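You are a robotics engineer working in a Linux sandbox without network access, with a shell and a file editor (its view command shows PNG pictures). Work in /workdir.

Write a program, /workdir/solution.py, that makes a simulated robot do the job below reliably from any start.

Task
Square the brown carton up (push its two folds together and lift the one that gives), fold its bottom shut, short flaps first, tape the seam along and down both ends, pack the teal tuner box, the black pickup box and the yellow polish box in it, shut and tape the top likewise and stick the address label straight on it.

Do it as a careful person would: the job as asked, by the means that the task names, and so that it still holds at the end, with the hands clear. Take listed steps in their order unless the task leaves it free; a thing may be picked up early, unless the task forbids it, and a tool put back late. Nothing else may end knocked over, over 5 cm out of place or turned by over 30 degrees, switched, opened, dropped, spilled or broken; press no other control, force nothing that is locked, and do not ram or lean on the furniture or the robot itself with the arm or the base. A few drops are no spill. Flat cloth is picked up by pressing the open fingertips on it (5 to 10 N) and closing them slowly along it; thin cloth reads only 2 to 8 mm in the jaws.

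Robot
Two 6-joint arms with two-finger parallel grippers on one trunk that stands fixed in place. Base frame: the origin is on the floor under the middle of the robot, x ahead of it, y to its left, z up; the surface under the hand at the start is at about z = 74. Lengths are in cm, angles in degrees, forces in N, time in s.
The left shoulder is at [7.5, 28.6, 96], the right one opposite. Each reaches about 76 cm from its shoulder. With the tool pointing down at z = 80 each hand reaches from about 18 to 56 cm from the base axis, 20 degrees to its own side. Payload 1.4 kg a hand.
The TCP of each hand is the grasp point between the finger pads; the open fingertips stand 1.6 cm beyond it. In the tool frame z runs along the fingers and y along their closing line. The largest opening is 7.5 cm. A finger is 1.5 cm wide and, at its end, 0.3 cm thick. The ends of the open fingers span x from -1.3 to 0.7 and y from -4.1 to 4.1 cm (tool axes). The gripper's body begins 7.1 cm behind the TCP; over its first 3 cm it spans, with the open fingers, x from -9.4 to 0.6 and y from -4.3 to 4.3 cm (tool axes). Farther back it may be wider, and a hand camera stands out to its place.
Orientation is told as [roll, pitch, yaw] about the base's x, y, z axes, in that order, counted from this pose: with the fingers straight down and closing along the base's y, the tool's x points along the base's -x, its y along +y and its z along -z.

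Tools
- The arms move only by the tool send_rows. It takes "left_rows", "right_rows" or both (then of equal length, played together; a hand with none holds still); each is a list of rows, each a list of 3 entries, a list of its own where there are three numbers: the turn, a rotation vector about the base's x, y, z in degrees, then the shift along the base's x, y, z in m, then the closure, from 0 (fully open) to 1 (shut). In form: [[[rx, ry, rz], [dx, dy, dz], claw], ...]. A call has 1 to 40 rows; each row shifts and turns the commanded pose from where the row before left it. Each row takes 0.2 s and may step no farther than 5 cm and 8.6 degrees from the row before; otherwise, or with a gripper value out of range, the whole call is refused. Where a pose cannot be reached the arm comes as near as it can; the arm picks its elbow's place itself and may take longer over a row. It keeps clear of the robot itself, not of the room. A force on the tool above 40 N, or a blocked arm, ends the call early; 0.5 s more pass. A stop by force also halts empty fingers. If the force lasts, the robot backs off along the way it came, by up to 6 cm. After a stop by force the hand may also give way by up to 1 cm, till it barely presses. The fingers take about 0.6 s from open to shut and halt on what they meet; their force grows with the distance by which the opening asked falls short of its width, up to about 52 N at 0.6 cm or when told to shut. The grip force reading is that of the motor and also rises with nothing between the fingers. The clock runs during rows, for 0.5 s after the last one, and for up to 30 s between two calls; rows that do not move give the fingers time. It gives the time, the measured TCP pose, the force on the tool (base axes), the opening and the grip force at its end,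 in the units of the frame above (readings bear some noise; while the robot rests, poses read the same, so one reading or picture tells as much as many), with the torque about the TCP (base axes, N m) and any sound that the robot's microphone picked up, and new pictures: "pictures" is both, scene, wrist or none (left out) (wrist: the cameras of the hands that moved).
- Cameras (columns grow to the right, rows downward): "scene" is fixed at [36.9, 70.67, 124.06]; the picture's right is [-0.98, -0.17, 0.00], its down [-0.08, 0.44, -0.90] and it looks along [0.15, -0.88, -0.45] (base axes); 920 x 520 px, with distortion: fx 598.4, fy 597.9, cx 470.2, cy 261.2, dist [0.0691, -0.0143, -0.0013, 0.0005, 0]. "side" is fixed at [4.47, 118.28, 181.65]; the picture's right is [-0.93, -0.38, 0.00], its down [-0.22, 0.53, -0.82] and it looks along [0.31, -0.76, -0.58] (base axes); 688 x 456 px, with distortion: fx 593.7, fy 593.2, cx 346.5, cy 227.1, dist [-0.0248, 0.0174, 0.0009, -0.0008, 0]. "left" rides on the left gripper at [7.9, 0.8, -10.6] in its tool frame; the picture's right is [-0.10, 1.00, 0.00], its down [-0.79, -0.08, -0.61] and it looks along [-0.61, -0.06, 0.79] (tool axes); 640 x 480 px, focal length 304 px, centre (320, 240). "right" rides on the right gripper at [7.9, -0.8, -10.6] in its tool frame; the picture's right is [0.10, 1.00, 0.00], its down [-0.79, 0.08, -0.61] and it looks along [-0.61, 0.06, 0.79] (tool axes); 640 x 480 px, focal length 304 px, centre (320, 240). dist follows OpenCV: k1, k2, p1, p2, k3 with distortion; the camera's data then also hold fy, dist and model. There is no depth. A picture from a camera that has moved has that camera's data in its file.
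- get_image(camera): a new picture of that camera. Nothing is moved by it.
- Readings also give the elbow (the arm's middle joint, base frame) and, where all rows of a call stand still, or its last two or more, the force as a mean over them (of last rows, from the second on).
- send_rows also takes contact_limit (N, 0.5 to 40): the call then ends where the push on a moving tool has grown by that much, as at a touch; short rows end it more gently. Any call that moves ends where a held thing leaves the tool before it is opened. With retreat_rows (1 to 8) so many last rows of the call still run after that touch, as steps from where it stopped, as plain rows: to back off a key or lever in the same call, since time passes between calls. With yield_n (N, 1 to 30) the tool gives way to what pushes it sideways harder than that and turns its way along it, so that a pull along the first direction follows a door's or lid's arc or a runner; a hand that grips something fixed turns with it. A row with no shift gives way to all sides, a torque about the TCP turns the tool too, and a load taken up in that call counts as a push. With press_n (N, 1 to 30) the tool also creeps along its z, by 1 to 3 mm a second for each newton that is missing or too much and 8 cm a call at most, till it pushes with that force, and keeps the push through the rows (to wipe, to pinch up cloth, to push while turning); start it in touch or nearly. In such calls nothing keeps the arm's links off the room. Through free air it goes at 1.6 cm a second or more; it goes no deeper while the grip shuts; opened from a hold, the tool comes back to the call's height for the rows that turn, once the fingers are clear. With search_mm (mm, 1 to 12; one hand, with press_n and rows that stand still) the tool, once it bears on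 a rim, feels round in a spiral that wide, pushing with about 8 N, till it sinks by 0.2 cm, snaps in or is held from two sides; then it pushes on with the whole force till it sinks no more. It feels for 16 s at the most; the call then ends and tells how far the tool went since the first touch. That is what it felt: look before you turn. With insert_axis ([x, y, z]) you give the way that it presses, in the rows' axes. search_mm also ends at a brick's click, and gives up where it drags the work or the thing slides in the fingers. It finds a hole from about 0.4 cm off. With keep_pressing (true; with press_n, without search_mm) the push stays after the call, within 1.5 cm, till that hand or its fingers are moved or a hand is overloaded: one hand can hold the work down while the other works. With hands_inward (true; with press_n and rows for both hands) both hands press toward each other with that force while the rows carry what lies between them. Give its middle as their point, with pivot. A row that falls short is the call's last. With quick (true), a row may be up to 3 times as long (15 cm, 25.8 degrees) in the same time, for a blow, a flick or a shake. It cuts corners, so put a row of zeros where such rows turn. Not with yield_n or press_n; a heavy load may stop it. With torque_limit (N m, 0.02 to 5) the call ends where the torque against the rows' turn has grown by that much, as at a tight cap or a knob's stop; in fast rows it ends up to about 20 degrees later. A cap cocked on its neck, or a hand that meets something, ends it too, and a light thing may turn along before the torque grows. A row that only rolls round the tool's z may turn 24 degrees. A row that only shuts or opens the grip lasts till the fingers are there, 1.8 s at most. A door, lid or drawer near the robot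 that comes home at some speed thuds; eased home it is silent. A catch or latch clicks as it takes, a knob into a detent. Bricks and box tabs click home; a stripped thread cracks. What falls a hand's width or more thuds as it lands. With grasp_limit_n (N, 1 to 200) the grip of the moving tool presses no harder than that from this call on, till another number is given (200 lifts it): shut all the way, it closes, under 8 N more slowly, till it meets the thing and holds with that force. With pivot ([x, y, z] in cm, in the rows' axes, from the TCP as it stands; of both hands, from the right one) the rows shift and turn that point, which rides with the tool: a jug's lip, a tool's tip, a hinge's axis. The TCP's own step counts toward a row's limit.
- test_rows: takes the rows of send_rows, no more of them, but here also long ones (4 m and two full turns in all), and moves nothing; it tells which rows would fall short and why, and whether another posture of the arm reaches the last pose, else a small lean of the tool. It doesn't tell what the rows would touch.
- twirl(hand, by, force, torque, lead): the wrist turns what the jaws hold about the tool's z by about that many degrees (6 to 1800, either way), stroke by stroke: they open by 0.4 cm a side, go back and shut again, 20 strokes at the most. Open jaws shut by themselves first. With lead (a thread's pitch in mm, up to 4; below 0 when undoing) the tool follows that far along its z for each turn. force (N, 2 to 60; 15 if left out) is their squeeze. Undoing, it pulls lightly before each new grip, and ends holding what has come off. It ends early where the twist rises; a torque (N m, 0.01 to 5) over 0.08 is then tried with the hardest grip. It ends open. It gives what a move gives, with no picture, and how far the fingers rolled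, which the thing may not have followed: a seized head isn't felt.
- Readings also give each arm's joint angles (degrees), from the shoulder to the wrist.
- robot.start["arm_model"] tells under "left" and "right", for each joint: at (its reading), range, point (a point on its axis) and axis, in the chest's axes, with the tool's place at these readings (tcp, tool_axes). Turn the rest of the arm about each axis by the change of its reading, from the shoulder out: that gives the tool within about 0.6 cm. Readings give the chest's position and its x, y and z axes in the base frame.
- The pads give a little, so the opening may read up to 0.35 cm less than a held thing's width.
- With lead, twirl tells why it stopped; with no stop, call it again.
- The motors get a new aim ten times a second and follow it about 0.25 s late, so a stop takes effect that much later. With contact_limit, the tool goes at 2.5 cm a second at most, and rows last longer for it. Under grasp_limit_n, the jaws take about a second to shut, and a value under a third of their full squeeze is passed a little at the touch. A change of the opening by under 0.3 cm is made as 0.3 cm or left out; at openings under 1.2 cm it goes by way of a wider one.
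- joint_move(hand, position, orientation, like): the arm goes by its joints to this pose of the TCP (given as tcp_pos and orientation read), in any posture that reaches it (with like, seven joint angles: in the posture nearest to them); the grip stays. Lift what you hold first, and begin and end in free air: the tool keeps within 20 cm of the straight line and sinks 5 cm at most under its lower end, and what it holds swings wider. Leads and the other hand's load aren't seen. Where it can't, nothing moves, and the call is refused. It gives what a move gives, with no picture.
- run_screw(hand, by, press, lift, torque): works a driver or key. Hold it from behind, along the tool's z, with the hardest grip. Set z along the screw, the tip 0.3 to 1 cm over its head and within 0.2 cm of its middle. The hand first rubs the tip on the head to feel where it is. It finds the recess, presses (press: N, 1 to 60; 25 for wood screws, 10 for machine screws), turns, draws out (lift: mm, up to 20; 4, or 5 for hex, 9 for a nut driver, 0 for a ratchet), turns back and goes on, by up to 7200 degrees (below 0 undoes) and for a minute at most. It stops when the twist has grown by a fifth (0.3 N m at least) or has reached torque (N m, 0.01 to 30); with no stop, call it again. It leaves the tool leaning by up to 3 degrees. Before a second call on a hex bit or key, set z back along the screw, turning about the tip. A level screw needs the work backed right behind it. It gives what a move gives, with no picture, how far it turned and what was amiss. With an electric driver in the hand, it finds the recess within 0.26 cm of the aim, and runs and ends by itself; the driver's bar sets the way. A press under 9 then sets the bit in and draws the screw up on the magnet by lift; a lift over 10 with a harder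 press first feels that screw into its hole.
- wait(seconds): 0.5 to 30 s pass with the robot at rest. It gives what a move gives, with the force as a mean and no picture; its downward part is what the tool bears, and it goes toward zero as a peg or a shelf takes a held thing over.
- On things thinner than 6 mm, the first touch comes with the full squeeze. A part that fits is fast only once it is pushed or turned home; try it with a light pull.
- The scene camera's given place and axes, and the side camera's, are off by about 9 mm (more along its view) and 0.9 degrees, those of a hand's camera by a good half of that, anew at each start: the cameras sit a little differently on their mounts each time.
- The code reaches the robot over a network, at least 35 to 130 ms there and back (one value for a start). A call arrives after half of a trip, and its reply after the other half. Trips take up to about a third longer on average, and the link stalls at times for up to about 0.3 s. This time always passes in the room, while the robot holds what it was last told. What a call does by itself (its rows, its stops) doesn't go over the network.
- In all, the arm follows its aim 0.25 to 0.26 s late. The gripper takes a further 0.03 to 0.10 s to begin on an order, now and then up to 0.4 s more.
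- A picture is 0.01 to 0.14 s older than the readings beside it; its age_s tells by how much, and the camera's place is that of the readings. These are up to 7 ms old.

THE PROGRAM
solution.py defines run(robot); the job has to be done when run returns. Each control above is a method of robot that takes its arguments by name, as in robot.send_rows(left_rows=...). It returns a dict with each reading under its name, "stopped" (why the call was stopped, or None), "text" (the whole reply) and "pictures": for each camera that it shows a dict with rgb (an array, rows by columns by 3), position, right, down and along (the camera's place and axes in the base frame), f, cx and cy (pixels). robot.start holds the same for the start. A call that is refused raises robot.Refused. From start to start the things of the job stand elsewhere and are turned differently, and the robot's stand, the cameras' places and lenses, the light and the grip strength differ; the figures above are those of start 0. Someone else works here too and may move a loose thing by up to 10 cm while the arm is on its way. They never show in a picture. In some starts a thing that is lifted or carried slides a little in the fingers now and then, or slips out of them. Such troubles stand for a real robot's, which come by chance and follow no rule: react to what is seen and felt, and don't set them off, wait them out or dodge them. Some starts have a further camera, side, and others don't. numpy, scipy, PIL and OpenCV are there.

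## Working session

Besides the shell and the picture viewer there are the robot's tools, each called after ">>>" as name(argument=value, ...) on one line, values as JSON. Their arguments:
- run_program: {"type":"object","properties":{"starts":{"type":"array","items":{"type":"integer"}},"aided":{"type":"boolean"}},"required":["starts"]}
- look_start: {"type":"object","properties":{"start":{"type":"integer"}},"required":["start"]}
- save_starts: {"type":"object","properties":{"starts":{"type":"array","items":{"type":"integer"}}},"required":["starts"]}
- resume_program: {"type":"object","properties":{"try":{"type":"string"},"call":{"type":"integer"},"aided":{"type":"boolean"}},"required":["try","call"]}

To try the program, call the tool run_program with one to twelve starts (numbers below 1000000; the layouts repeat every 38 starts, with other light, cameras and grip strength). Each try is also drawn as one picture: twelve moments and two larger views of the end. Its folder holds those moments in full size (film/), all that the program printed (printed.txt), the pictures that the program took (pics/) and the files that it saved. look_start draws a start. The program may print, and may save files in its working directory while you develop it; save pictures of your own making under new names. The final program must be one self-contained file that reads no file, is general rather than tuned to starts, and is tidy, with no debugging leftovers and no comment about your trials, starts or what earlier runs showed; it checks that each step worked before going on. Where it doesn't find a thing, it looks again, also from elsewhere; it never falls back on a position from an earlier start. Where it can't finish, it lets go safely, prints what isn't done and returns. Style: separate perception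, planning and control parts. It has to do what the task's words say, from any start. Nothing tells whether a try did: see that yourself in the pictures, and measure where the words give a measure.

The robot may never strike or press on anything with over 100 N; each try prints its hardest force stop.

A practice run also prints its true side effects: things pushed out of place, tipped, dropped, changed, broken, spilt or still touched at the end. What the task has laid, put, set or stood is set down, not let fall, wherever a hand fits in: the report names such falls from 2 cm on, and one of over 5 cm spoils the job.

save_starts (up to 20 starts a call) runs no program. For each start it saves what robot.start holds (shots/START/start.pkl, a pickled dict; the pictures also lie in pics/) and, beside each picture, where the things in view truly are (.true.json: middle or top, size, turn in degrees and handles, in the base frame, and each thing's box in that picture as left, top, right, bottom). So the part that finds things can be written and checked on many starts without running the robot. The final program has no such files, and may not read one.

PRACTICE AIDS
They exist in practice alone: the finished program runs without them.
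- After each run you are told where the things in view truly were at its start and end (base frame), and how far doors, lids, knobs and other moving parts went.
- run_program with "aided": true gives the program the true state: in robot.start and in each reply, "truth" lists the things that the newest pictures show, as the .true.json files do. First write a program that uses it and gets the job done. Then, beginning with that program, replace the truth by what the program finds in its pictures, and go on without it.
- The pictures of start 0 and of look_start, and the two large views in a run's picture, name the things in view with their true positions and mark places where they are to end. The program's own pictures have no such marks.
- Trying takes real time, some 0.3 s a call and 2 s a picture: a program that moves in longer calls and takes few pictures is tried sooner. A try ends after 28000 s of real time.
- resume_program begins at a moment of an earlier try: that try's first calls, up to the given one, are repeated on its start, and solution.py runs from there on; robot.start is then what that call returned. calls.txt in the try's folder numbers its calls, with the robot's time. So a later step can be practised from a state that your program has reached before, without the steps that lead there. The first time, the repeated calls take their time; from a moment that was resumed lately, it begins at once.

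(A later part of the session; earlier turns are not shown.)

>>> run_program(starts=[2,6,14,21,34,1,29,8], aided=true)

```text
start 2: the program ran to its end; ended at 442 s after 258 calls; force stops 1, the hardest at 47 N; side effects: post gun on the floor; picture: runs/078_start2/film.png
truly, at the start (base frame, cm): brown carton middle [44.7, 11.1, 74.2], turned -72.0 degrees; teal tuner box middle [53.8, -23.6, 76.0], turned 1.0 degrees; brown carton inside top [40.4, 9.8, 82.3], turned -72.0 degrees; black pickup box middle [32.4, -31.9, 75.7], turned 95.0 degrees; yellow polish box middle [50.9, -33.5, 75.7], turned 101.0 degrees; address label middle [69.5, -28.2, 81.5], turned -77.0 degrees; brown carton left bottom flap middle [35.4, 11.3, 74.8], turned to 0.0 degrees (shut 90.0, open 0.0); brown carton front bottom flap middle [36.0, 8.4, 74.2], turned to 0.0 degrees (shut 90.0, open 0.0); grey bar magnet middle [37.5, 48.5, 74.4], turned -90.0 degrees; brown carton left wall middle [43.8, 14.0, 74.8], turned to 2.0 degrees (shut 90.0, open 0.0); grey bar magnet middle [42.5, 48.5, 74.4], turned -90.0 degrees; brown carton back bottom flap middle [40.8, -6.9, 75.1], turned to 0.0 degrees (shut 90.0, open 0.0); brown carton left top flap middle [52.1, 16.6, 74.8], turned to 0.0 degrees (shut 90.0, open 0.0); wound coil middle [49.0, 48.0, 74.7], turned -90.0 degrees; red tape gun middle [52.5, 33.5, 76.9], turned 5.0 degrees; brown carton back wall middle [49.5, -4.1, 75.1], turned to 178.0 degrees (shut 90.0, open 0.0)
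truly, at the end (base frame, cm): brown carton middle [38.0, 3.1, 87.1], turned -148.0 degrees; teal tuner box middle [53.8, -23.6, 76.0], turned 1.0 degrees; brown carton inside top [42.4, -3.8, 91.6], turned -148.0 degrees; black pickup box middle [32.4, -31.9, 75.7], turned 95.0 degrees; yellow polish box middle [50.9, -33.5, 75.7], turned 101.0 degrees; address label middle [69.5, -28.2, 81.5], turned -77.0 degrees; brown carton right wall middle [33.2, -9.7, 87.1], turned to 91.9 degrees (shut 90.0, open 0.0); brown carton right bottom flap middle [36.5, -7.4, 91.9], turned to 88.7 degrees (shut 90.0, open 0.0); brown carton back bottom flap middle [45.7, -8.0, 95.0], turned to 45.9 degrees (shut 90.0, open 0.0); brown carton back wall middle [47.2, -10.5, 87.1], turned to 88.1 degrees (shut 90.0, open 0.0); brown carton right top flap middle [33.2, -9.6, 78.4], turned to 1.1 degrees (shut 90.0, open 0.0); brown carton front bottom flap middle [39.8, 0.3, 94.7], turned to 52.9 degrees (shut 90.0, open 0.0); grey bar magnet middle [37.5, 48.5, 74.4], turned -90.0 degrees; brown carton back top flap middle [47.2, -10.3, 78.0], turned to 2.1 degrees (shut 90.0, open 0.0); grey bar magnet middle [42.5, 48.5, 74.4], turned -90.0 degrees; brown carton left bottom flap middle [48.7, 0.0, 91.9], turned to 88.6 degrees (shut 90.0, open 0.0)
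truly, parts that move: brown carton left bottom flap turns from 90 (shut) to 0 (open) degrees: 0 at the start, 0 to 109.6 on the way, 88.6 at the end; brown carton front bottom flap turns from 90 (shut) to 0 (open) degrees: 0 at the start, -1.5 to 90.3 on the way, 52.9 at the end; brown carton left wall turns from 90 (shut) to 0 (open) degrees: 2 at the start, 2 to 135.1 on the way, 91.9 at the end; brown carton back bottom flap turns from 90 (shut) to 0 (open) degrees: 0 at the start, -6.9 to 79.3 on the way, 45.9 at the end; brown carton left top flap turns from 90 (shut) to 0 (open) degrees: 0 at the start, 0 to 0 on the way, 0 at the end; brown carton back wall turns from 90 (shut) to 0 (open) degrees: 178 at the start, 45 to 178 on the way, 88.1 at the end; brown carton front top flap turns from 90 (shut) to 0 (open) degrees: 0 at the start, -1.3 to 4.1 on the way, 0.1 at the end; brown carton back top flap turns from 90 (shut) to 0 (open) degrees: 0 at the start, -1.7 to 12 on the way, 2.1 at the end
trouble in tape the tape gun is not to be seen

start 6: the program ran to its end; ended at 403 s after 206 calls; force stops 0; side effects: post gun on the floor; picture: runs/078_start6/film.png
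truly, at the start (base frame, cm): brown carton middle [45.8, 9.6, 74.2], turned -83.0 degrees; teal tuner box middle [44.3, -23.6, 76.0], turned -79.0 degrees; brown carton inside top [41.3, 9.0, 82.3], turned -83.0 degrees; black pickup box middle [35.3, -26.2, 75.7], turned 91.0 degrees; yellow polish box middle [56.2, -25.9, 75.7], turned 113.0 degrees; address label middle [69.1, -29.3, 81.5], turned -78.0 degrees; brown carton front bottom flap middle [36.7, 8.5, 74.2], turned to 0.0 degrees (shut 90.0, open 0.0); brown carton left bottom flap middle [36.7, 11.5, 74.8], turned to 0.0 degrees (shut 90.0, open 0.0); brown carton back bottom flap middle [38.5, -7.4, 75.1], turned to 0.0 degrees (shut 90.0, open 0.0); brown carton right bottom flap middle [39.3, -10.3, 74.5], turned to -0.0 degrees (shut 90.0, open 0.0); brown carton left wall middle [45.4, 12.5, 74.8], turned to 2.0 degrees (shut 90.0, open 0.0); brown carton back wall middle [47.6, -6.3, 75.1], turned to 178.0 degrees (shut 90.0, open 0.0); brown carton left top flap middle [54.1, 13.5, 74.8], turned to 0.0 degrees (shut 90.0, open 0.0); brown carton front top flap middle [54.8, 10.6, 74.2], turned to 0.0 degrees (shut 90.0, open 0.0); brown carton back top flap middle [56.7, -5.3, 75.1], turned to 0.0 degrees (shut 90.0, open 0.0); red tape gun middle [49.6, 30.9, 76.9], turned 2.0 degrees
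truly, at the end (base frame, cm): brown carton middle [24.2, -10.3, 86.6], turned -77.0 degrees; teal tuner box middle [44.5, -24.5, 76.0], turned -78.0 degrees; brown carton inside top [32.0, -8.5, 91.4], turned -77.0 degrees; black pickup box middle [35.4, -26.4, 75.7], turned 92.0 degrees; yellow polish box middle [56.2, -25.9, 75.7], turned 113.0 degrees; address label middle [69.1, -29.3, 81.5], turned -78.0 degrees; brown carton right bottom flap middle [33.6, -15.4, 91.9], turned to 87.3 degrees (shut 90.0, open 0.0); brown carton right wall middle [34.7, -19.4, 87.0], turned to 90.2 degrees (shut 90.0, open 0.0); brown carton front bottom flap middle [27.0, -9.6, 94.4], turned to 50.2 degrees (shut 90.0, open 0.0); brown carton back bottom flap middle [37.1, -7.2, 95.1], turned to 43.6 degrees (shut 90.0, open 0.0); brown carton right top flap middle [35.0, -19.3, 78.3], turned to 1.3 degrees (shut 90.0, open 0.0); brown carton back wall middle [40.1, -6.6, 87.2], turned to 89.8 degrees (shut 90.0, open 0.0); brown carton left bottom flap middle [30.4, -1.5, 91.8], turned to 86.9 degrees (shut 90.0, open 0.0); brown carton left wall middle [29.7, 2.4, 86.8], turned to 90.2 degrees (shut 90.0, open 0.0); grey bar magnet middle [37.5, 48.5, 74.4], turned -90.0 degrees; brown carton front top flap middle [24.6, -10.3, 77.5], turned to 1.4 degrees (shut 90.0, open 0.0)
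truly, parts that move: brown carton front bottom flap turns from 90 (shut) to 0 (open) degrees: 0 at the start, -1.5 to 90 on the way, 50.2 at the end; brown carton left bottom flap turns from 90 (shut) to 0 (open) degrees: 0 at the start, 0 to 95.1 on the way, 86.9 at the end; brown carton back bottom flap turns from 90 (shut) to 0 (open) degrees: 0 at the start, -2.2 to 75.5 on the way, 43.6 at the end; brown carton right bottom flap turns from 90 (shut) to 0 (open) degrees: -0 at the start, -0 to 103.6 on the way, 87.3 at the end; brown carton left wall turns from 90 (shut) to 0 (open) degrees: 2 at the start, 2 to 135.1 on the way, 90.2 at the end; brown carton back wall turns from 90 (shut) to 0 (open) degrees: 178 at the start, 45 to 178 on the way, 89.8 at the end; brown carton left top flap turns from 90 (shut) to 0 (open) degrees: 0 at the start, 0 to 5.7 on the way, 1.2 at the end; brown carton front top flap turns from 90 (shut) to 0 (open) degrees: 0 at the start, -2.9 to 2.2 on the way, 1.4 at the end
trouble in tape the carton is not as it should be

start 14: the program ran to its end; ended at 488 s after 264 calls; force stops 0; side effects: post gun on the floor; picture: runs/078_start14/film.png
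truly, at the start (base frame, cm): brown carton middle [47.8, 10.9, 74.2], turned -115.0 degrees; teal tuner box middle [43.5, -26.5, 76.0], turned -91.0 degrees; brown carton inside top [43.8, 12.8, 82.3], turned -115.0 degrees; black pickup box middle [33.6, -26.1, 75.7], turned -97.0 degrees; yellow polish box middle [52.6, -26.4, 75.7], turned 72.0 degrees; address label middle [63.3, -31.3, 81.5], turned -107.0 degrees; brown carton right wall middle [39.7, -6.3, 74.5], turned to 2.0 degrees (shut 90.0, open 0.0); brown carton back bottom flap middle [32.7, 0.3, 75.1], turned to 0.0 degrees (shut 90.0, open 0.0); brown carton front bottom flap middle [39.5, 14.8, 74.2], turned to 0.0 degrees (shut 90.0, open 0.0); brown carton left bottom flap middle [41.2, 17.3, 74.8], turned to 0.0 degrees (shut 90.0, open 0.0); brown carton right top flap middle [47.6, -10.1, 74.5], turned to -0.0 degrees (shut 90.0, open 0.0); brown carton back wall middle [41.0, -3.6, 75.1], turned to 178.0 degrees (shut 90.0, open 0.0); brown carton right bottom flap middle [31.8, -2.6, 74.5], turned to -0.0 degrees (shut 90.0, open 0.0); brown carton back top flap middle [49.2, -7.5, 75.1], turned to 0.0 degrees (shut 90.0, open 0.0); brown carton left wall middle [49.1, 13.6, 74.8], turned to 2.0 degrees (shut 90.0, open 0.0); brown carton front top flap middle [56.1, 7.0, 74.2], turned to 0.0 degrees (shut 90.0, open 0.0)
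truly, at the end (base frame, cm): brown carton middle [39.0, 4.2, 87.1], turned -145.0 degrees; teal tuner box middle [43.5, -26.5, 76.0], turned -91.0 degrees; brown carton inside top [43.7, -2.5, 91.6], turned -145.0 degrees; black pickup box middle [33.6, -26.1, 75.7], turned -97.0 degrees; yellow polish box middle [52.6, -26.4, 75.7], turned 72.0 degrees; address label middle [63.3, -31.3, 81.5], turned -107.0 degrees; brown carton right wall middle [34.6, -8.9, 87.1], turned to 90.1 degrees (shut 90.0, open 0.0); brown carton right bottom flap middle [37.9, -6.6, 92.0], turned to 87.3 degrees (shut 90.0, open 0.0); brown carton back bottom flap middle [46.9, -6.9, 95.1], turned to 43.6 degrees (shut 90.0, open 0.0); brown carton back wall middle [48.5, -9.1, 87.1], turned to 89.9 degrees (shut 90.0, open 0.0); brown carton right top flap middle [34.6, -8.8, 78.4], turned to 0.9 degrees (shut 90.0, open 0.0); brown carton front bottom flap middle [40.8, 1.6, 94.8], turned to 50.1 degrees (shut 90.0, open 0.0); grey bar magnet middle [37.5, 48.5, 74.4], turned -90.0 degrees; grey bar magnet middle [42.5, 48.5, 74.4], turned -90.0 degrees; brown carton back top flap middle [48.2, -8.7, 78.0], turned to 7.1 degrees (shut 90.0, open 0.0); brown carton left bottom flap middle [49.6, 1.6, 92.0], turned to 87.0 degrees (shut 90.0, open 0.0)
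truly, parts that move: brown carton right wall turns from 90 (shut) to 0 (open) degrees: 2 at the start, 2 to 135.1 on the way, 90.1 at the end; brown carton back bottom flap turns from 90 (shut) to 0 (open) degrees: 0 at the start, -2.1 to 74.9 on the way, 43.6 at the end; brown carton front bottom flap turns from 90 (shut) to 0 (open) degrees: 0 at the start, -1.4 to 90 on the way, 50.1 at the end; brown carton left bottom flap turns from 90 (shut) to 0 (open) degrees: 0 at the start, 0 to 94.3 on the way, 87 at the end; brown carton right top flap turns from 90 (shut) to 0 (open) degrees: -0 at the start, -0 to 0.9 on the way, 0.9 at the end; brown carton back wall turns from 90 (shut) to 0 (open) degrees: 178 at the start, 45 to 178 on the way, 89.9 at the end; brown carton right bottom flap turns from 90 (shut) to 0 (open) degrees: -0 at the start, -0 to 98 on the way, 87.3 at the end; brown carton back top flap turns from 90 (shut) to 0 (open) degrees: 0 at the start, -0.2 to 16.3 on the way, 7.1 at the end
trouble in tape the tape gun is not to be seen

start 21: the program ran to its end; ended at 463 s after 259 calls; force stops 0; side effects: post gun is still touched; picture: runs/078_start21/film.png
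truly, at the start (base frame, cm): brown carton middle [28.2, 2.7, 74.2], turned -83.0 degrees; teal tuner box middle [36.8, -33.7, 76.0], turned 84.0 degrees; brown carton inside top [23.8, 2.2, 82.3], turned -83.0 degrees; black pickup box middle [22.4, -34.4, 75.7], turned -83.0 degrees; yellow polish box middle [44.6, -28.1, 75.7], turned -83.0 degrees; address label middle [56.3, -40.8, 81.5], turned -64.0 degrees; brown carton left wall middle [27.8, 5.7, 74.8], turned to 2.0 degrees (shut 90.0, open 0.0); brown carton left bottom flap middle [19.2, 4.6, 74.8], turned to 0.0 degrees (shut 90.0, open 0.0); brown carton front bottom flap middle [19.2, 1.6, 74.2], turned to 0.0 degrees (shut 90.0, open 0.0); brown carton left top flap middle [36.5, 6.8, 74.8], turned to 0.0 degrees (shut 90.0, open 0.0); brown carton front top flap middle [37.3, 3.9, 74.2], turned to 0.0 degrees (shut 90.0, open 0.0); brown carton back wall middle [30.3, -13.1, 75.1], turned to 178.0 degrees (shut 90.0, open 0.0); brown carton back bottom flap middle [21.2, -14.3, 75.1], turned to 0.0 degrees (shut 90.0, open 0.0); brown carton back top flap middle [39.3, -12.0, 75.1], turned to 0.0 degrees (shut 90.0, open 0.0); brown carton right wall middle [30.7, -16.1, 74.5], turned to 2.0 degrees (shut 90.0, open 0.0); brown carton right bottom flap middle [22.0, -17.2, 74.5], turned to -0.0 degrees (shut 90.0, open 0.0)
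truly, at the end (base frame, cm): brown carton middle [34.9, 4.9, 87.1], turned -132.0 degrees; teal tuner box middle [36.8, -33.7, 76.0], turned 84.0 degrees; brown carton inside top [40.9, -0.6, 91.6], turned -132.0 degrees; black pickup box middle [22.5, -34.5, 75.7], turned -83.0 degrees; yellow polish box middle [44.6, -28.1, 75.7], turned -83.0 degrees; address label middle [56.3, -40.8, 81.5], turned -64.0 degrees; red tape gun middle [24.5, -25.5, 79.5], turned 53.0 degrees; brown carton right wall middle [33.4, -8.9, 87.1], turned to 90.0 degrees (shut 90.0, open 0.0); brown carton right bottom flap middle [36.2, -5.8, 92.0], turned to 87.2 degrees (shut 90.0, open 0.0); brown carton front bottom flap middle [37.2, 2.8, 94.8], turned to 50.2 degrees (shut 90.0, open 0.0); grey bar magnet middle [32.5, 38.5, 74.4], turned -90.0 degrees; grey bar magnet middle [27.5, 38.5, 74.4], turned -90.0 degrees; brown carton back bottom flap middle [44.9, -4.2, 95.1], turned to 43.9 degrees (shut 90.0, open 0.0); wound coil middle [39.0, 38.0, 74.7], turned -90.0 degrees; brown carton left bottom flap middle [45.7, 4.7, 92.0], turned to 87.0 degrees (shut 90.0, open 0.0); brown carton right top flap middle [33.4, -8.8, 78.4], turned to 0.7 degrees (shut 90.0, open 0.0)
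truly, parts that move: brown carton left wall turns from 90 (shut) to 0 (open) degrees: 2 at the start, 2 to 135.1 on the way, 90 at the end; brown carton left bottom flap turns from 90 (shut) to 0 (open) degrees: 0 at the start, 0 to 94.9 on the way, 87 at the end; brown carton front bottom flap turns from 90 (shut) to 0 (open) degrees: 0 at the start, -1.5 to 90 on the way, 50.2 at the end; brown carton left top flap turns from 90 (shut) to 0 (open) degrees: 0 at the start, 0 to 0 on the way, 0 at the end; brown carton front top flap turns from 90 (shut) to 0 (open) degrees: 0 at the start, -2.2 to 2.2 on the way, 0.4 at the end; brown carton back wall turns from 90 (shut) to 0 (open) degrees: 178 at the start, 45 to 178 on the way, 90 at the end; brown carton back bottom flap turns from 90 (shut) to 0 (open) degrees: 0 at the start, -2.2 to 75.9 on the way, 43.9 at the end; brown carton back top flap turns from 90 (shut) to 0 (open) degrees: 0 at the start, -0.4 to 15.6 on the way, 6.2 at the end
trouble in tape the tape gun is not to be seen

start 34: the program ran to its end; ended at 595 s after 371 calls; force stops 2, the hardest at 47 N; side effects: none; picture: runs/078_start34/film.png
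truly, at the start (base frame, cm): brown carton middle [26.9, 7.9, 74.2], turned -87.0 degrees; teal tuner box middle [42.7, -26.6, 76.0], turned 110.0 degrees; brown carton inside top [22.5, 7.7, 82.3], turned -87.0 degrees; black pickup box middle [25.4, -27.1, 75.7], turned -125.0 degrees; yellow polish box middle [40.9, -37.7, 75.7], turned -159.0 degrees; address label middle [53.8, -33.0, 81.5], turned -87.0 degrees; brown carton back wall middle [27.7, -8.0, 75.1], turned to 178.0 degrees (shut 90.0, open 0.0); brown carton left wall middle [26.8, 10.9, 74.8], turned to 2.0 degrees (shut 90.0, open 0.0); brown carton back bottom flap middle [18.6, -8.5, 75.1], turned to 0.0 degrees (shut 90.0, open 0.0); brown carton back top flap middle [36.8, -7.6, 75.1], turned to 0.0 degrees (shut 90.0, open 0.0); brown carton right wall middle [27.9, -11.1, 74.5], turned to 2.0 degrees (shut 90.0, open 0.0); brown carton front bottom flap middle [17.8, 7.5, 74.2], turned to 0.0 degrees (shut 90.0, open 0.0); brown carton front top flap middle [36.1, 8.4, 74.2], turned to 0.0 degrees (shut 90.0, open 0.0); brown carton left bottom flap middle [18.1, 10.5, 74.8], turned to 0.0 degrees (shut 90.0, open 0.0); brown carton left top flap middle [35.5, 11.4, 74.8], turned to 0.0 degrees (shut 90.0, open 0.0); brown carton right bottom flap middle [19.1, -11.5, 74.5], turned to -0.0 degrees (shut 90.0, open 0.0)
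truly, at the end (base frame, cm): brown carton middle [35.8, 17.9, 74.2], turned -85.0 degrees; teal tuner box middle [42.7, -26.7, 76.0], turned 110.0 degrees; brown carton inside top [31.4, 17.5, 82.3], turned -85.0 degrees; black pickup box middle [25.4, -27.1, 75.7], turned -125.0 degrees; yellow polish box middle [40.9, -37.7, 75.7], turned -159.0 degrees; address label middle [53.8, -33.0, 81.5], turned -87.0 degrees; red tape gun middle [39.8, 35.5, 77.1], turned -13.0 degrees; brown carton left bottom flap middle [26.9, 20.1, 74.8], turned to 0.0 degrees (shut 90.0, open 0.0); brown carton left wall middle [35.6, 20.9, 74.8], turned to 2.0 degrees (shut 90.0, open 0.0); grey bar magnet middle [27.5, 48.5, 74.4], turned -90.0 degrees; grey bar magnet middle [32.5, 48.5, 74.4], turned -90.0 degrees; brown carton front bottom flap middle [26.7, 17.1, 74.2], turned to 0.1 degrees (shut 90.0, open 0.0); wound coil middle [39.0, 48.0, 74.7], turned -90.0 degrees; brown carton left top flap middle [44.3, 21.6, 74.8], turned to 0.4 degrees (shut 90.0, open 0.0); brown carton front top flap middle [44.9, 18.7, 74.2], turned to -0.0 degrees (shut 90.0, open 0.0); wound coil middle [45.0, 48.0, 74.7], turned -90.0 degrees
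truly, parts that move: brown carton back wall turns from 90 (shut) to 0 (open) degrees: 178 at the start, 178 to 178 on the way, 178 at the end; brown carton left wall turns from 90 (shut) to 0 (open) degrees: 2 at the start, 2 to 2.1 on the way, 2 at the end; brown carton back bottom flap turns from 90 (shut) to 0 (open) degrees: 0 at the start, 0 to 0.1 on the way, 0.1 at the end; brown carton back top flap turns from 90 (shut) to 0 (open) degrees: 0 at the start, 0 to 0.1 on the way, 0.1 at the end; brown carton right wall turns from 90 (shut) to 0 (open) degrees: 2 at the start, 2 to 2 on the way, 2 at the end; brown carton front bottom flap turns from 90 (shut) to 0 (open) degrees: 0 at the start, 0 to 0.1 on the way, 0.1 at the end; brown carton front top flap turns from 90 (shut) to 0 (open) degrees: 0 at the start, 0 to 0.1 on the way, -0 at the end; brown carton left bottom flap turns from 90 (shut) to 0 (open) degrees: 0 at the start, 0 to 0 on the way, 0 at the end
trouble in square_up its fold does not give

start 1: the program ran to its end; ended at 441 s after 246 calls; force stops 0; side effects: post gun is still touched; picture: runs/078_start1/film.png
truly, at the start (base frame, cm): brown carton middle [39.7, -1.7, 74.2], turned -67.0 degrees; teal tuner box middle [42.8, -36.3, 76.0], turned -71.0 degrees; brown carton inside top [35.6, -3.5, 82.3], turned -67.0 degrees; black pickup box middle [30.3, -32.9, 75.7], turned -91.0 degrees; yellow polish box middle [30.7, -45.0, 75.7], turned 21.0 degrees; address label middle [54.8, -39.2, 81.5], turned -70.0 degrees; brown carton left bottom flap middle [30.5, -2.4, 74.8], turned to 0.0 degrees (shut 90.0, open 0.0); brown carton front bottom flap middle [31.3, -5.3, 74.2], turned to 0.0 degrees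 (shut 90.0, open 0.0); brown carton left wall middle [38.6, 1.0, 74.8], turned to 2.0 degrees (shut 90.0, open 0.0); brown carton back bottom flap middle [37.5, -20.0, 75.1], turned to 0.0 degrees (shut 90.0, open 0.0); brown carton left top flap middle [46.6, 4.4, 74.8], turned to 0.0 degrees (shut 90.0, open 0.0); brown carton front top flap middle [48.2, 1.8, 74.2], turned to 0.0 degrees (shut 90.0, open 0.0); brown carton back wall middle [45.9, -16.5, 75.1], turned to 178.0 degrees (shut 90.0, open 0.0); red tape gun middle [42.0, 22.4, 76.9], turned 10.0 degrees; brown carton back top flap middle [54.4, -12.9, 75.1], turned to 0.0 degrees (shut 90.0, open 0.0); brown carton right top flap middle [55.2, -15.9, 74.5], turned to -0.0 degrees (shut 90.0, open 0.0)
truly, at the end (base frame, cm): brown carton middle [43.8, -4.3, 87.1], turned -156.0 degrees; teal tuner box middle [42.8, -36.3, 76.0], turned -71.0 degrees; brown carton inside top [47.2, -11.7, 91.6], turned -156.0 degrees; black pickup box middle [30.3, -32.9, 75.7], turned -91.0 degrees; yellow polish box middle [30.7, -45.0, 75.7], turned 21.0 degrees; address label middle [54.8, -39.2, 81.5], turned -70.0 degrees; brown carton right bottom flap middle [40.7, -14.7, 92.0], turned to 87.2 degrees (shut 90.0, open 0.0); brown carton right wall middle [37.0, -16.4, 87.1], turned to 90.0 degrees (shut 90.0, open 0.0); brown carton back bottom flap middle [49.5, -16.6, 95.1], turned to 43.3 degrees (shut 90.0, open 0.0); brown carton back wall middle [50.6, -19.2, 87.1], turned to 90.0 degrees (shut 90.0, open 0.0); red tape gun middle [19.7, -16.0, 82.3], turned 12.0 degrees; brown carton right top flap middle [37.1, -16.3, 78.4], turned to 1.5 degrees (shut 90.0, open 0.0); brown carton front bottom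 flap middle [45.1, -7.1, 94.8], turned to 50.1 degrees (shut 90.0, open 0.0); brown carton back top flap middle [50.4, -18.7, 78.0], turned to 6.9 degrees (shut 90.0, open 0.0); brown carton left bottom flap middle [53.7, -8.8, 92.0], turned to 87.0 degrees (shut 90.0, open 0.0); grey bar magnet middle [32.5, 38.5, 74.4], turned -90.0 degrees
truly, parts that move: brown carton left bottom flap turns from 90 (shut) to 0 (open) degrees: 0 at the start, 0 to 95.8 on the way, 87 at the end; brown carton front bottom flap turns from 90 (shut) to 0 (open) degrees: 0 at the start, -1.5 to 90 on the way, 50.1 at the end; brown carton left wall turns from 90 (shut) to 0 (open) degrees: 2 at the start, 2 to 135.1 on the way, 90 at the end; brown carton back bottom flap turns from 90 (shut) to 0 (open) degrees: 0 at the start, -2.1 to 74.9 on the way, 43.3 at the end; brown carton left top flap turns from 90 (shut) to 0 (open) degrees: 0 at the start, 0 to 4.6 on the way, 1.1 at the end; brown carton front top flap turns from 90 (shut) to 0 (open) degrees: 0 at the start, -3 to 2.2 on the way, 0.5 at the end; brown carton back wall turns from 90 (shut) to 0 (open) degrees: 178 at the start, 45 to 178 on the way, 90 at the end; brown carton back top flap turns from 90 (shut) to 0 (open) degrees: 0 at the start, -1 to 16.7 on the way, 6.9 at the end
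trouble in tape the tape gun is not to be seen

start 29: the program ran to its end; ended at 360 s after 200 calls; force stops 0; side effects: post gun on the floor; picture: runs/078_start29/film.png
truly, at the start (base frame, cm): brown carton middle [46.2, 4.1, 74.2], turned -54.0 degrees; teal tuner box middle [53.9, -42.8, 76.0], turned -165.0 degrees; brown carton inside top [42.6, 1.5, 82.3], turned -54.0 degrees; black pickup box middle [39.1, -38.6, 75.7], turned 120.0 degrees; yellow polish box middle [54.2, -32.0, 75.7], turned -4.0 degrees; address label middle [67.8, -37.8, 81.5], turned -109.0 degrees; brown carton left bottom flap middle [37.3, 1.5, 74.8], turned to 0.0 degrees (shut 90.0, open 0.0); brown carton front bottom flap middle [38.8, -1.2, 74.2], turned to 0.0 degrees (shut 90.0, open 0.0); brown carton left wall middle [44.5, 6.6, 74.8], turned to 2.0 degrees (shut 90.0, open 0.0); brown carton back bottom flap middle [48.1, -14.2, 75.1], turned to 0.0 degrees (shut 90.0, open 0.0); brown carton right bottom flap middle [50.1, -16.4, 74.5], turned to -0.0 degrees (shut 90.0, open 0.0); brown carton left top flap middle [51.6, 11.7, 74.8], turned to 0.0 degrees (shut 90.0, open 0.0); brown carton back wall middle [55.5, -8.9, 75.1], turned to 178.0 degrees (shut 90.0, open 0.0); brown carton front top flap middle [53.6, 9.4, 74.2], turned to 0.0 degrees (shut 90.0, open 0.0); label feeder middle [70.2, -38.7, 77.7], turned -109.0 degrees; brown carton back top flap middle [62.9, -3.6, 75.1], turned to 0.0 degrees (shut 90.0, open 0.0)
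truly, at the end (base frame, cm): brown carton middle [39.2, 3.5, 87.1], turned -141.0 degrees; teal tuner box middle [53.9, -42.8, 76.0], turned -165.0 degrees; brown carton inside top [44.3, -2.9, 91.6], turned -141.0 degrees; black pickup box middle [39.1, -38.6, 75.7], turned 120.0 degrees; yellow polish box middle [54.2, -32.0, 75.7], turned -4.0 degrees; address label middle [67.8, -37.8, 81.5], turned -109.0 degrees; brown carton right wall middle [35.6, -9.9, 87.1], turned to 90.2 degrees (shut 90.0, open 0.0); brown carton right bottom flap middle [38.8, -7.3, 92.0], turned to 87.4 degrees (shut 90.0, open 0.0); brown carton back bottom flap middle [47.8, -7.1, 95.2], turned to 42.4 degrees (shut 90.0, open 0.0); brown carton front bottom flap middle [41.2, 1.0, 94.8], turned to 50.1 degrees (shut 90.0, open 0.0); grey bar magnet middle [42.5, 43.5, 74.4], turned -90.0 degrees; brown carton back wall middle [49.5, -9.3, 87.1], turned to 89.8 degrees (shut 90.0, open 0.0); brown carton right top flap middle [35.6, -9.8, 78.4], turned to 1.1 degrees (shut 90.0, open 0.0); grey bar magnet middle [47.5, 43.5, 74.4], turned -90.0 degrees; brown carton left bottom flap middle [49.9, 1.5, 92.0], turned to 86.9 degrees (shut 90.0, open 0.0); brown carton front top flap middle [39.2, 3.5, 78.0], turned to 0.0 degrees (shut 90.0, open 0.0)
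truly, parts that move: brown carton left bottom flap turns from 90 (shut) to 0 (open) degrees: 0 at the start, 0 to 94.4 on the way, 86.9 at the end; brown carton front bottom flap turns from 90 (shut) to 0 (open) degrees: 0 at the start, -1.4 to 90 on the way, 50.1 at the end; brown carton left wall turns from 90 (shut) to 0 (open) degrees: 2 at the start, 2 to 135.1 on the way, 90.2 at the end; brown carton back bottom flap turns from 90 (shut) to 0 (open) degrees: 0 at the start, -2.1 to 73.2 on the way, 42.4 at the end; brown carton right bottom flap turns from 90 (shut) to 0 (open) degrees: -0 at the start, -1.2 to 101.9 on the way, 87.4 at the end; brown carton left top flap turns from 90 (shut) to 0 (open) degrees: 0 at the start, 0 to 3.6 on the way, 1.1 at the end; brown carton back wall turns from 90 (shut) to 0 (open) degrees: 178 at the start, 45 to 178 on the way, 89.8 at the end; brown carton front top flap turns from 90 (shut) to 0 (open) degrees: 0 at the start, -3 to 2.8 on the way, 0 at the end
trouble in tape the tape gun is not to be seen

start 8: the program ran to its end; ended at 434 s after 240 calls; force stops 0; side effects: post gun is still touched; picture: runs/078_start8/film.png
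truly, at the start (base frame, cm): brown carton middle [49.7, -3.9, 74.2], turned -108.0 degrees; teal tuner box middle [37.9, -33.4, 76.0], turned -3.0 degrees; brown carton inside top [45.5, -2.6, 82.3], turned -108.0 degrees; black pickup box middle [27.1, -44.4, 75.7], turned 103.0 degrees; yellow polish box middle [38.7, -45.1, 75.7], turned 85.0 degrees; address label middle [58.9, -41.1, 81.5], turned -77.0 degrees; brown carton front bottom flap middle [41.1, -1.1, 74.2], turned to 0.0 degrees (shut 90.0, open 0.0); brown carton left bottom flap middle [42.4, 1.6, 74.8], turned to 0.0 degrees (shut 90.0, open 0.0); brown carton back bottom flap middle [36.1, -16.3, 75.1], turned to 0.0 degrees (shut 90.0, open 0.0); brown carton right bottom flap middle [35.5, -19.3, 74.5], turned to -0.0 degrees (shut 90.0, open 0.0); brown carton left wall middle [50.7, -1.1, 74.8], turned to 2.0 degrees (shut 90.0, open 0.0); brown carton right wall middle [43.8, -22.0, 74.5], turned to 2.0 degrees (shut 90.0, open 0.0); brown carton back wall middle [44.8, -19.1, 75.1], turned to 178.0 degrees (shut 90.0, open 0.0); red tape gun middle [44.4, 21.1, 76.9], turned 3.0 degrees; brown carton right top flap middle [52.2, -24.7, 74.5], turned to -0.0 degrees (shut 90.0, open 0.0); brown carton back top flap middle [53.5, -22.0, 75.1], turned to 0.0 degrees (shut 90.0, open 0.0)
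truly, at the end (base frame, cm): brown carton middle [39.3, 1.5, 87.1], turned -147.0 degrees; teal tuner box middle [37.9, -33.4, 76.0], turned -3.0 degrees; brown carton inside top [43.8, -5.3, 91.6], turned -147.0 degrees; black pickup box middle [27.1, -44.4, 75.7], turned 103.0 degrees; yellow polish box middle [38.7, -45.1, 75.7], turned 85.0 degrees; address label middle [58.9, -41.1, 81.5], turned -77.0 degrees; brown carton right bottom flap middle [37.8, -9.2, 92.0], turned to 87.2 degrees (shut 90.0, open 0.0); brown carton right wall middle [34.4, -11.5, 87.1], turned to 90.0 degrees (shut 90.0, open 0.0); red tape gun middle [19.2, -24.4, 81.0], turned 82.0 degrees; brown carton back bottom flap middle [46.8, -9.9, 95.1], turned to 42.8 degrees (shut 90.0, open 0.0); brown carton back wall middle [48.3, -12.2, 87.1], turned to 90.0 degrees (shut 90.0, open 0.0); brown carton right top flap middle [34.4, -11.4, 78.4], turned to 0.4 degrees (shut 90.0, open 0.0); brown carton front bottom flap middle [41.0, -1.1, 94.8], turned to 50.2 degrees (shut 90.0, open 0.0); grey bar magnet middle [32.5, 38.5, 74.4], turned -90.0 degrees; grey bar magnet middle [37.5, 38.5, 74.4], turned -90.0 degrees; wound coil middle [44.0, 38.0, 74.7], turned -90.0 degrees
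truly, parts that move: brown carton front bottom flap turns from 90 (shut) to 0 (open) degrees: 0 at the start, -1.5 to 90 on the way, 50.2 at the end; brown carton left bottom flap turns from 90 (shut) to 0 (open) degrees: 0 at the start, 0 to 97.7 on the way, 87.1 at the end; brown carton back bottom flap turns from 90 (shut) to 0 (open) degrees: 0 at the start, -2.2 to 73.8 on the way, 42.8 at the end; brown carton right bottom flap turns from 90 (shut) to 0 (open) degrees: -0 at the start, -0 to 99.2 on the way, 87.2 at the end; brown carton left wall turns from 90 (shut) to 0 (open) degrees: 2 at the start, 2 to 135 on the way, 90 at the end; brown carton right wall turns from 90 (shut) to 0 (open) degrees: 2 at the start, 2 to 135 on the way, 90 at the end; brown carton back wall turns from 90 (shut) to 0 (open) degrees: 178 at the start, 45 to 178 on the way, 90 at the end; brown carton right top flap turns from 90 (shut) to 0 (open) degrees: -0 at the start, -0.3 to 0.4 on the way, 0.4 at the end
trouble in tape the tape gun is not to be seen
```

```bash
cd /workdir && for s in 6 14 29 1; do echo "--- $s"; awk '/== tape/{f=1} f' runs/078_start$s/log.txt | grep -v "agree\|note" | cut -c1-190 | sed -n '5,40p' | awk '/MISHAP/{print; exit} {print}' | tail -22; done
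```

```text
--- 6
#142 t294 l [41.  28.8 74.7] F1 g2.18 w 90.0 
#143 t298 l [30.8 16.4 74.9] F4 g2.18 w 90.0 
#144 t299 l [30.7 16.4 74.8] F1 g5.98 w 90.0 
#145 t301 l [30.5 16.4 80.8] F2 g5.98 w 90.0 
#147 t307 l [32.1 18.4 80.8] F2 g5.98 w 90.0 
#149 t309 l [32.1 18.4 75. ] F2 g5.98 w 90.0 
#150 t310 l [32.2 18.4 74.8] F1 g5.98 w 90.0 
#151 t311 l [32.1 18.4 74.7] F3 g2.18 w 90.0 
#152 t313 l [32.  18.2 81.8] F6 g2.18 w 90.0 
#153 t322 l [ 29.8 -14.9 107.5] F3 g2.18 w 90.0 
#154 t323 l [ 31.7 -13.5 107.5] F6 g2.18 w 90.0 
#155 t324 l [ 31.7 -13.7 108.3] F4 g2.18 w 90.0 
#156 t325 l [ 31.7 -13.6 108.5] F5 g2.18 w 90.0 
#157 t326 l [ 31.7 -13.6 108.4] F5 g2.18 w 90.0 
#158 t327 l [ 32.9 -12.7 108.7] F8 g2.18 w 90.0  heard: rip
   stroke miss [1.4 0.1 0.2] R [ 0.2 -0.3 -0.4]
   TRUE [44.  -2.2 87. ] 37.0 up 179 wall 90.0 B [90, 90, 90, 76] T [1, 0, -3, 15]
#160 t329 l [ 32.8 -12.3 109.6] F15 g2.18 w 90.0  the right forearm leant on something, up to 7 N heard: rip
   stroke miss [ 1.8  2.8 -2.7] R [ 0.5 -0.5 -0.4]
   TRUE [44.4 -2.4 87. ] 37.0 up 179 wall 90.0 B [90, 90, 90, 75] T [1, 0, -3, 15]
#162 t331 l [ 31.9 -13.4 112.1] F4 g2.18 w 90.0  left hand out of reach, approached as far as the arm can: row 4 (row 4: the arm would meet the other arm; short by 0.7 cm and 0.0 degrees) th
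!  MISHAP the left arm was stopped ['tape:2571', 'tape:2417', 'g:2657', 'stroke:2408', 'move:1833', 'play:1817']
--- 14
   swing [36. 28.] 53 cpu 0.07
#172 t350 l [38.4 31.8 80.9] F4 g6.0 w 89.8 
#174 t352 l [38.6 31.7 74.9] F2 g6.0 w 89.8 
#175 t353 l [38.4 31.8 74.8] F2 g6.0 w 89.8 
#176 t354 l [38.4 31.8 74.7] F3 g2.17 w 89.8 
#177 t358 l [30.6 16.7 74.7] F4 g2.17 w 89.8 
#178 t360 l [30.6 16.8 74.6] F1 g5.97 w 89.8 
#179 t361 l [30.4 16.7 80.5] F2 g5.97 w 89.8 
#181 t368 l [32.2 19.  80.8] F3 g5.97 w 89.8 
#183 t369 l [32.2 19.  74.8] F2 g5.97 w 89.8 
#184 t371 l [32.2 19.  74.8] F3 g2.17 w 89.8 
#185 t373 l [32.4 19.  81.6] F6 g2.17 w 89.8 
#186 t379 l [ 30.3 -13.8 107.3] F5 g2.17 w 89.8  the right forearm leant on something, up to 5 N
#187 t380 l [ 31.8 -12.6 107.7] F7 g2.17 w 89.8 
#188 t381 l [ 31.8 -12.7 108. ] F6 g2.17 w 89.8 
#189 t382 l [ 31.8 -12.8 108.3] F8 g2.17 w 89.8 
#190 t382 l [ 31.8 -12.9 108.3] F11 g2.17 w 89.8  the right forearm leant on something, up to 5 N
#191 t384 l [ 32.8 -12.2 108.2] F8 g2.17 w 89.8  the right forearm leant on something, up to 5 N heard: rip
   stroke miss [ 1.3  0.5 -0.3] R [ 0.2 -0.3 -0.5]
   TRUE [44.1 -1.9 86.9] 35.0 up 179 wall 89.8 B [90, 90, 90, 75] T [0, 0, -4, 16]
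#193 t386 l [ 32.9 -11.9 108.6] F15 g2.2 w 89.8  left hand out of reach, approached as far as the arm can: row 6 (row 6: the arm would meet the other arm; short by 0.4 cm and 0.0 degrees) th
!  MISHAP the left arm was stopped ['tape:2571', 'tape:2417', 'g:2657', 'stroke:2408', 'move:1833', 'play:1817']
--- 29
   TRUE [43.2 -2.5 86.9] 37.0 up 179 wall 90.0 B [90, 90, 87, 72] T [1, 0, -3, 17]
   swing [38. 28.] 53 cpu 0.08
#129 t258 l [44.1 27.4 80.7] F4 g6.0 w 90.0 
#131 t260 l [44.2 27.4 74.9] F2 g6.0 w 90.0 
#132 t261 l [44.1 27.5 74.9] F3 g2.18 w 90.0 
#133 t264 l [32.7 16.5 74.8] F4 g2.18 w 90.0 
#134 t266 l [32.7 16.5 74.8] F3 g5.98 w 90.0 
#135 t267 l [32.5 16.5 80.7] F2 g5.98 w 90.0 
#137 t274 l [34.  18.3 80.7] F1 g5.98 w 90.0 
#139 t275 l [34.1 18.3 74.8] F2 g5.98 w 90.0 
#140 t276 l [34.  18.4 74.7] F2 g5.98 w 90.0 
#141 t277 l [34.1 18.4 74.7] F2 g2.18 w 90.0 
#142 t279 l [34.  18.6 81.7] F6 g2.18 w 90.0 
#143 t288 l [ 29.8 -15.1 107.5] F4 g2.18 w 90.0 
#144 t290 l [ 31.6 -13.7 107.5] F6 g2.18 w 90.0 
#145 t290 l [ 31.6 -13.6 108. ] F6 g2.18 w 90.0 
#146 t291 l [ 31.7 -13.6 108.7] F4 g2.18 w 90.0 
#147 t292 l [ 32.8 -12.8 108.8] F8 g2.18 w 90.0  heard: rip
   stroke miss [1.2 0.  0.3] R [-0.3 -0.3 -0.6]
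   TRUE [43.4 -2.6 86.9] 37.0 up 179 wall 90.0 B [90, 90, 90, 73] T [1, 0, -3, 17]
#149 t294 l [ 32.8 -12.8 108.8] F9 g2.18 w 90.0  left hand out of reach, approached as far as the arm can: row 3 (row 3: the arm would meet the other arm; short by 0.5 cm and 0.0 degrees)
!  MISHAP the left arm was stopped ['tape:2571', 'tape:2417', 'g:2657', 'stroke:2408', 'move:1833', 'play:1817']
--- 1
#152 t294 l [33.6 19.1 74.9] F4 g6.0 w 89.9 
#153 t295 l [33.5 19.2 74.8] F3 g6.0 w 89.9 
#154 t296 l [33.6 19.2 74.8] F1 g2.17 w 89.9 
#155 t299 l [28.2 14.3 74.8] F4 g2.17 w 89.9 
#156 t300 l [28.2 14.2 74.8] F2 g5.97 w 89.9 
#157 t302 l [27.7 14.3 80.7] F2 g5.97 w 89.9 
#159 t308 l [30.2 15.8 80.8] F2 g5.97 w 89.9 
#161 t309 l [30.2 15.9 74.8] F2 g5.97 w 89.9 
#162 t311 l [30.1 15.9 74.8] F1 g2.17 w 89.9 
#163 t312 l [29.9 15.9 81.8] F6 g2.17 w 89.9 
#164 t319 l [ 28.2 -15.2 107.4] F5 g2.17 w 89.9 
#165 t320 l [ 30.1 -13.8 107.7] F6 g2.17 w 89.9 
#166 t321 l [ 30.2 -13.9 107.9] F6 g2.17 w 89.9 
#167 t322 l [ 30.2 -14.1 108.7] F7 g2.17 w 89.9 
#168 t323 l [ 31.6 -13.2 108.7] F10 g2.17 w 89.9  heard: rip
   stroke miss [ 1.3 -0.   0.2] R [ 0.4 -0.3 -0.4]
   TRUE [42.6 -2.6 87. ] 37.0 up 179 wall 89.9 B [90, 90, 90, 75] T [1, 0, -3, 16]
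#170 t325 l [ 31.3 -12.7 109. ] F16 g2.2 w 89.8  the right forearm leant on something, up to 7 N
   stroke miss [ 1.8  3.3 -3.2] R [ 0.8 -0.5 -0.4]
   TRUE [42.9 -2.6 87. ] 36.0 up 179 wall 89.8 B [90, 90, 90, 75] T [1, 0, -3, 16]
#172 t327 l [ 30.7 -13.3 109.4] F12 g2.17 w 89.8  left hand out of reach, approached as far as the arm can: row 4 (row 4: the arm would meet the other arm; short by 0.7 cm and 0.0 degrees) t
!  MISHAP the left arm was stopped ['tape:2571', 'tape:2417', 'g:2657', 'stroke:2408', 'move:1833', 'play:1817']
```

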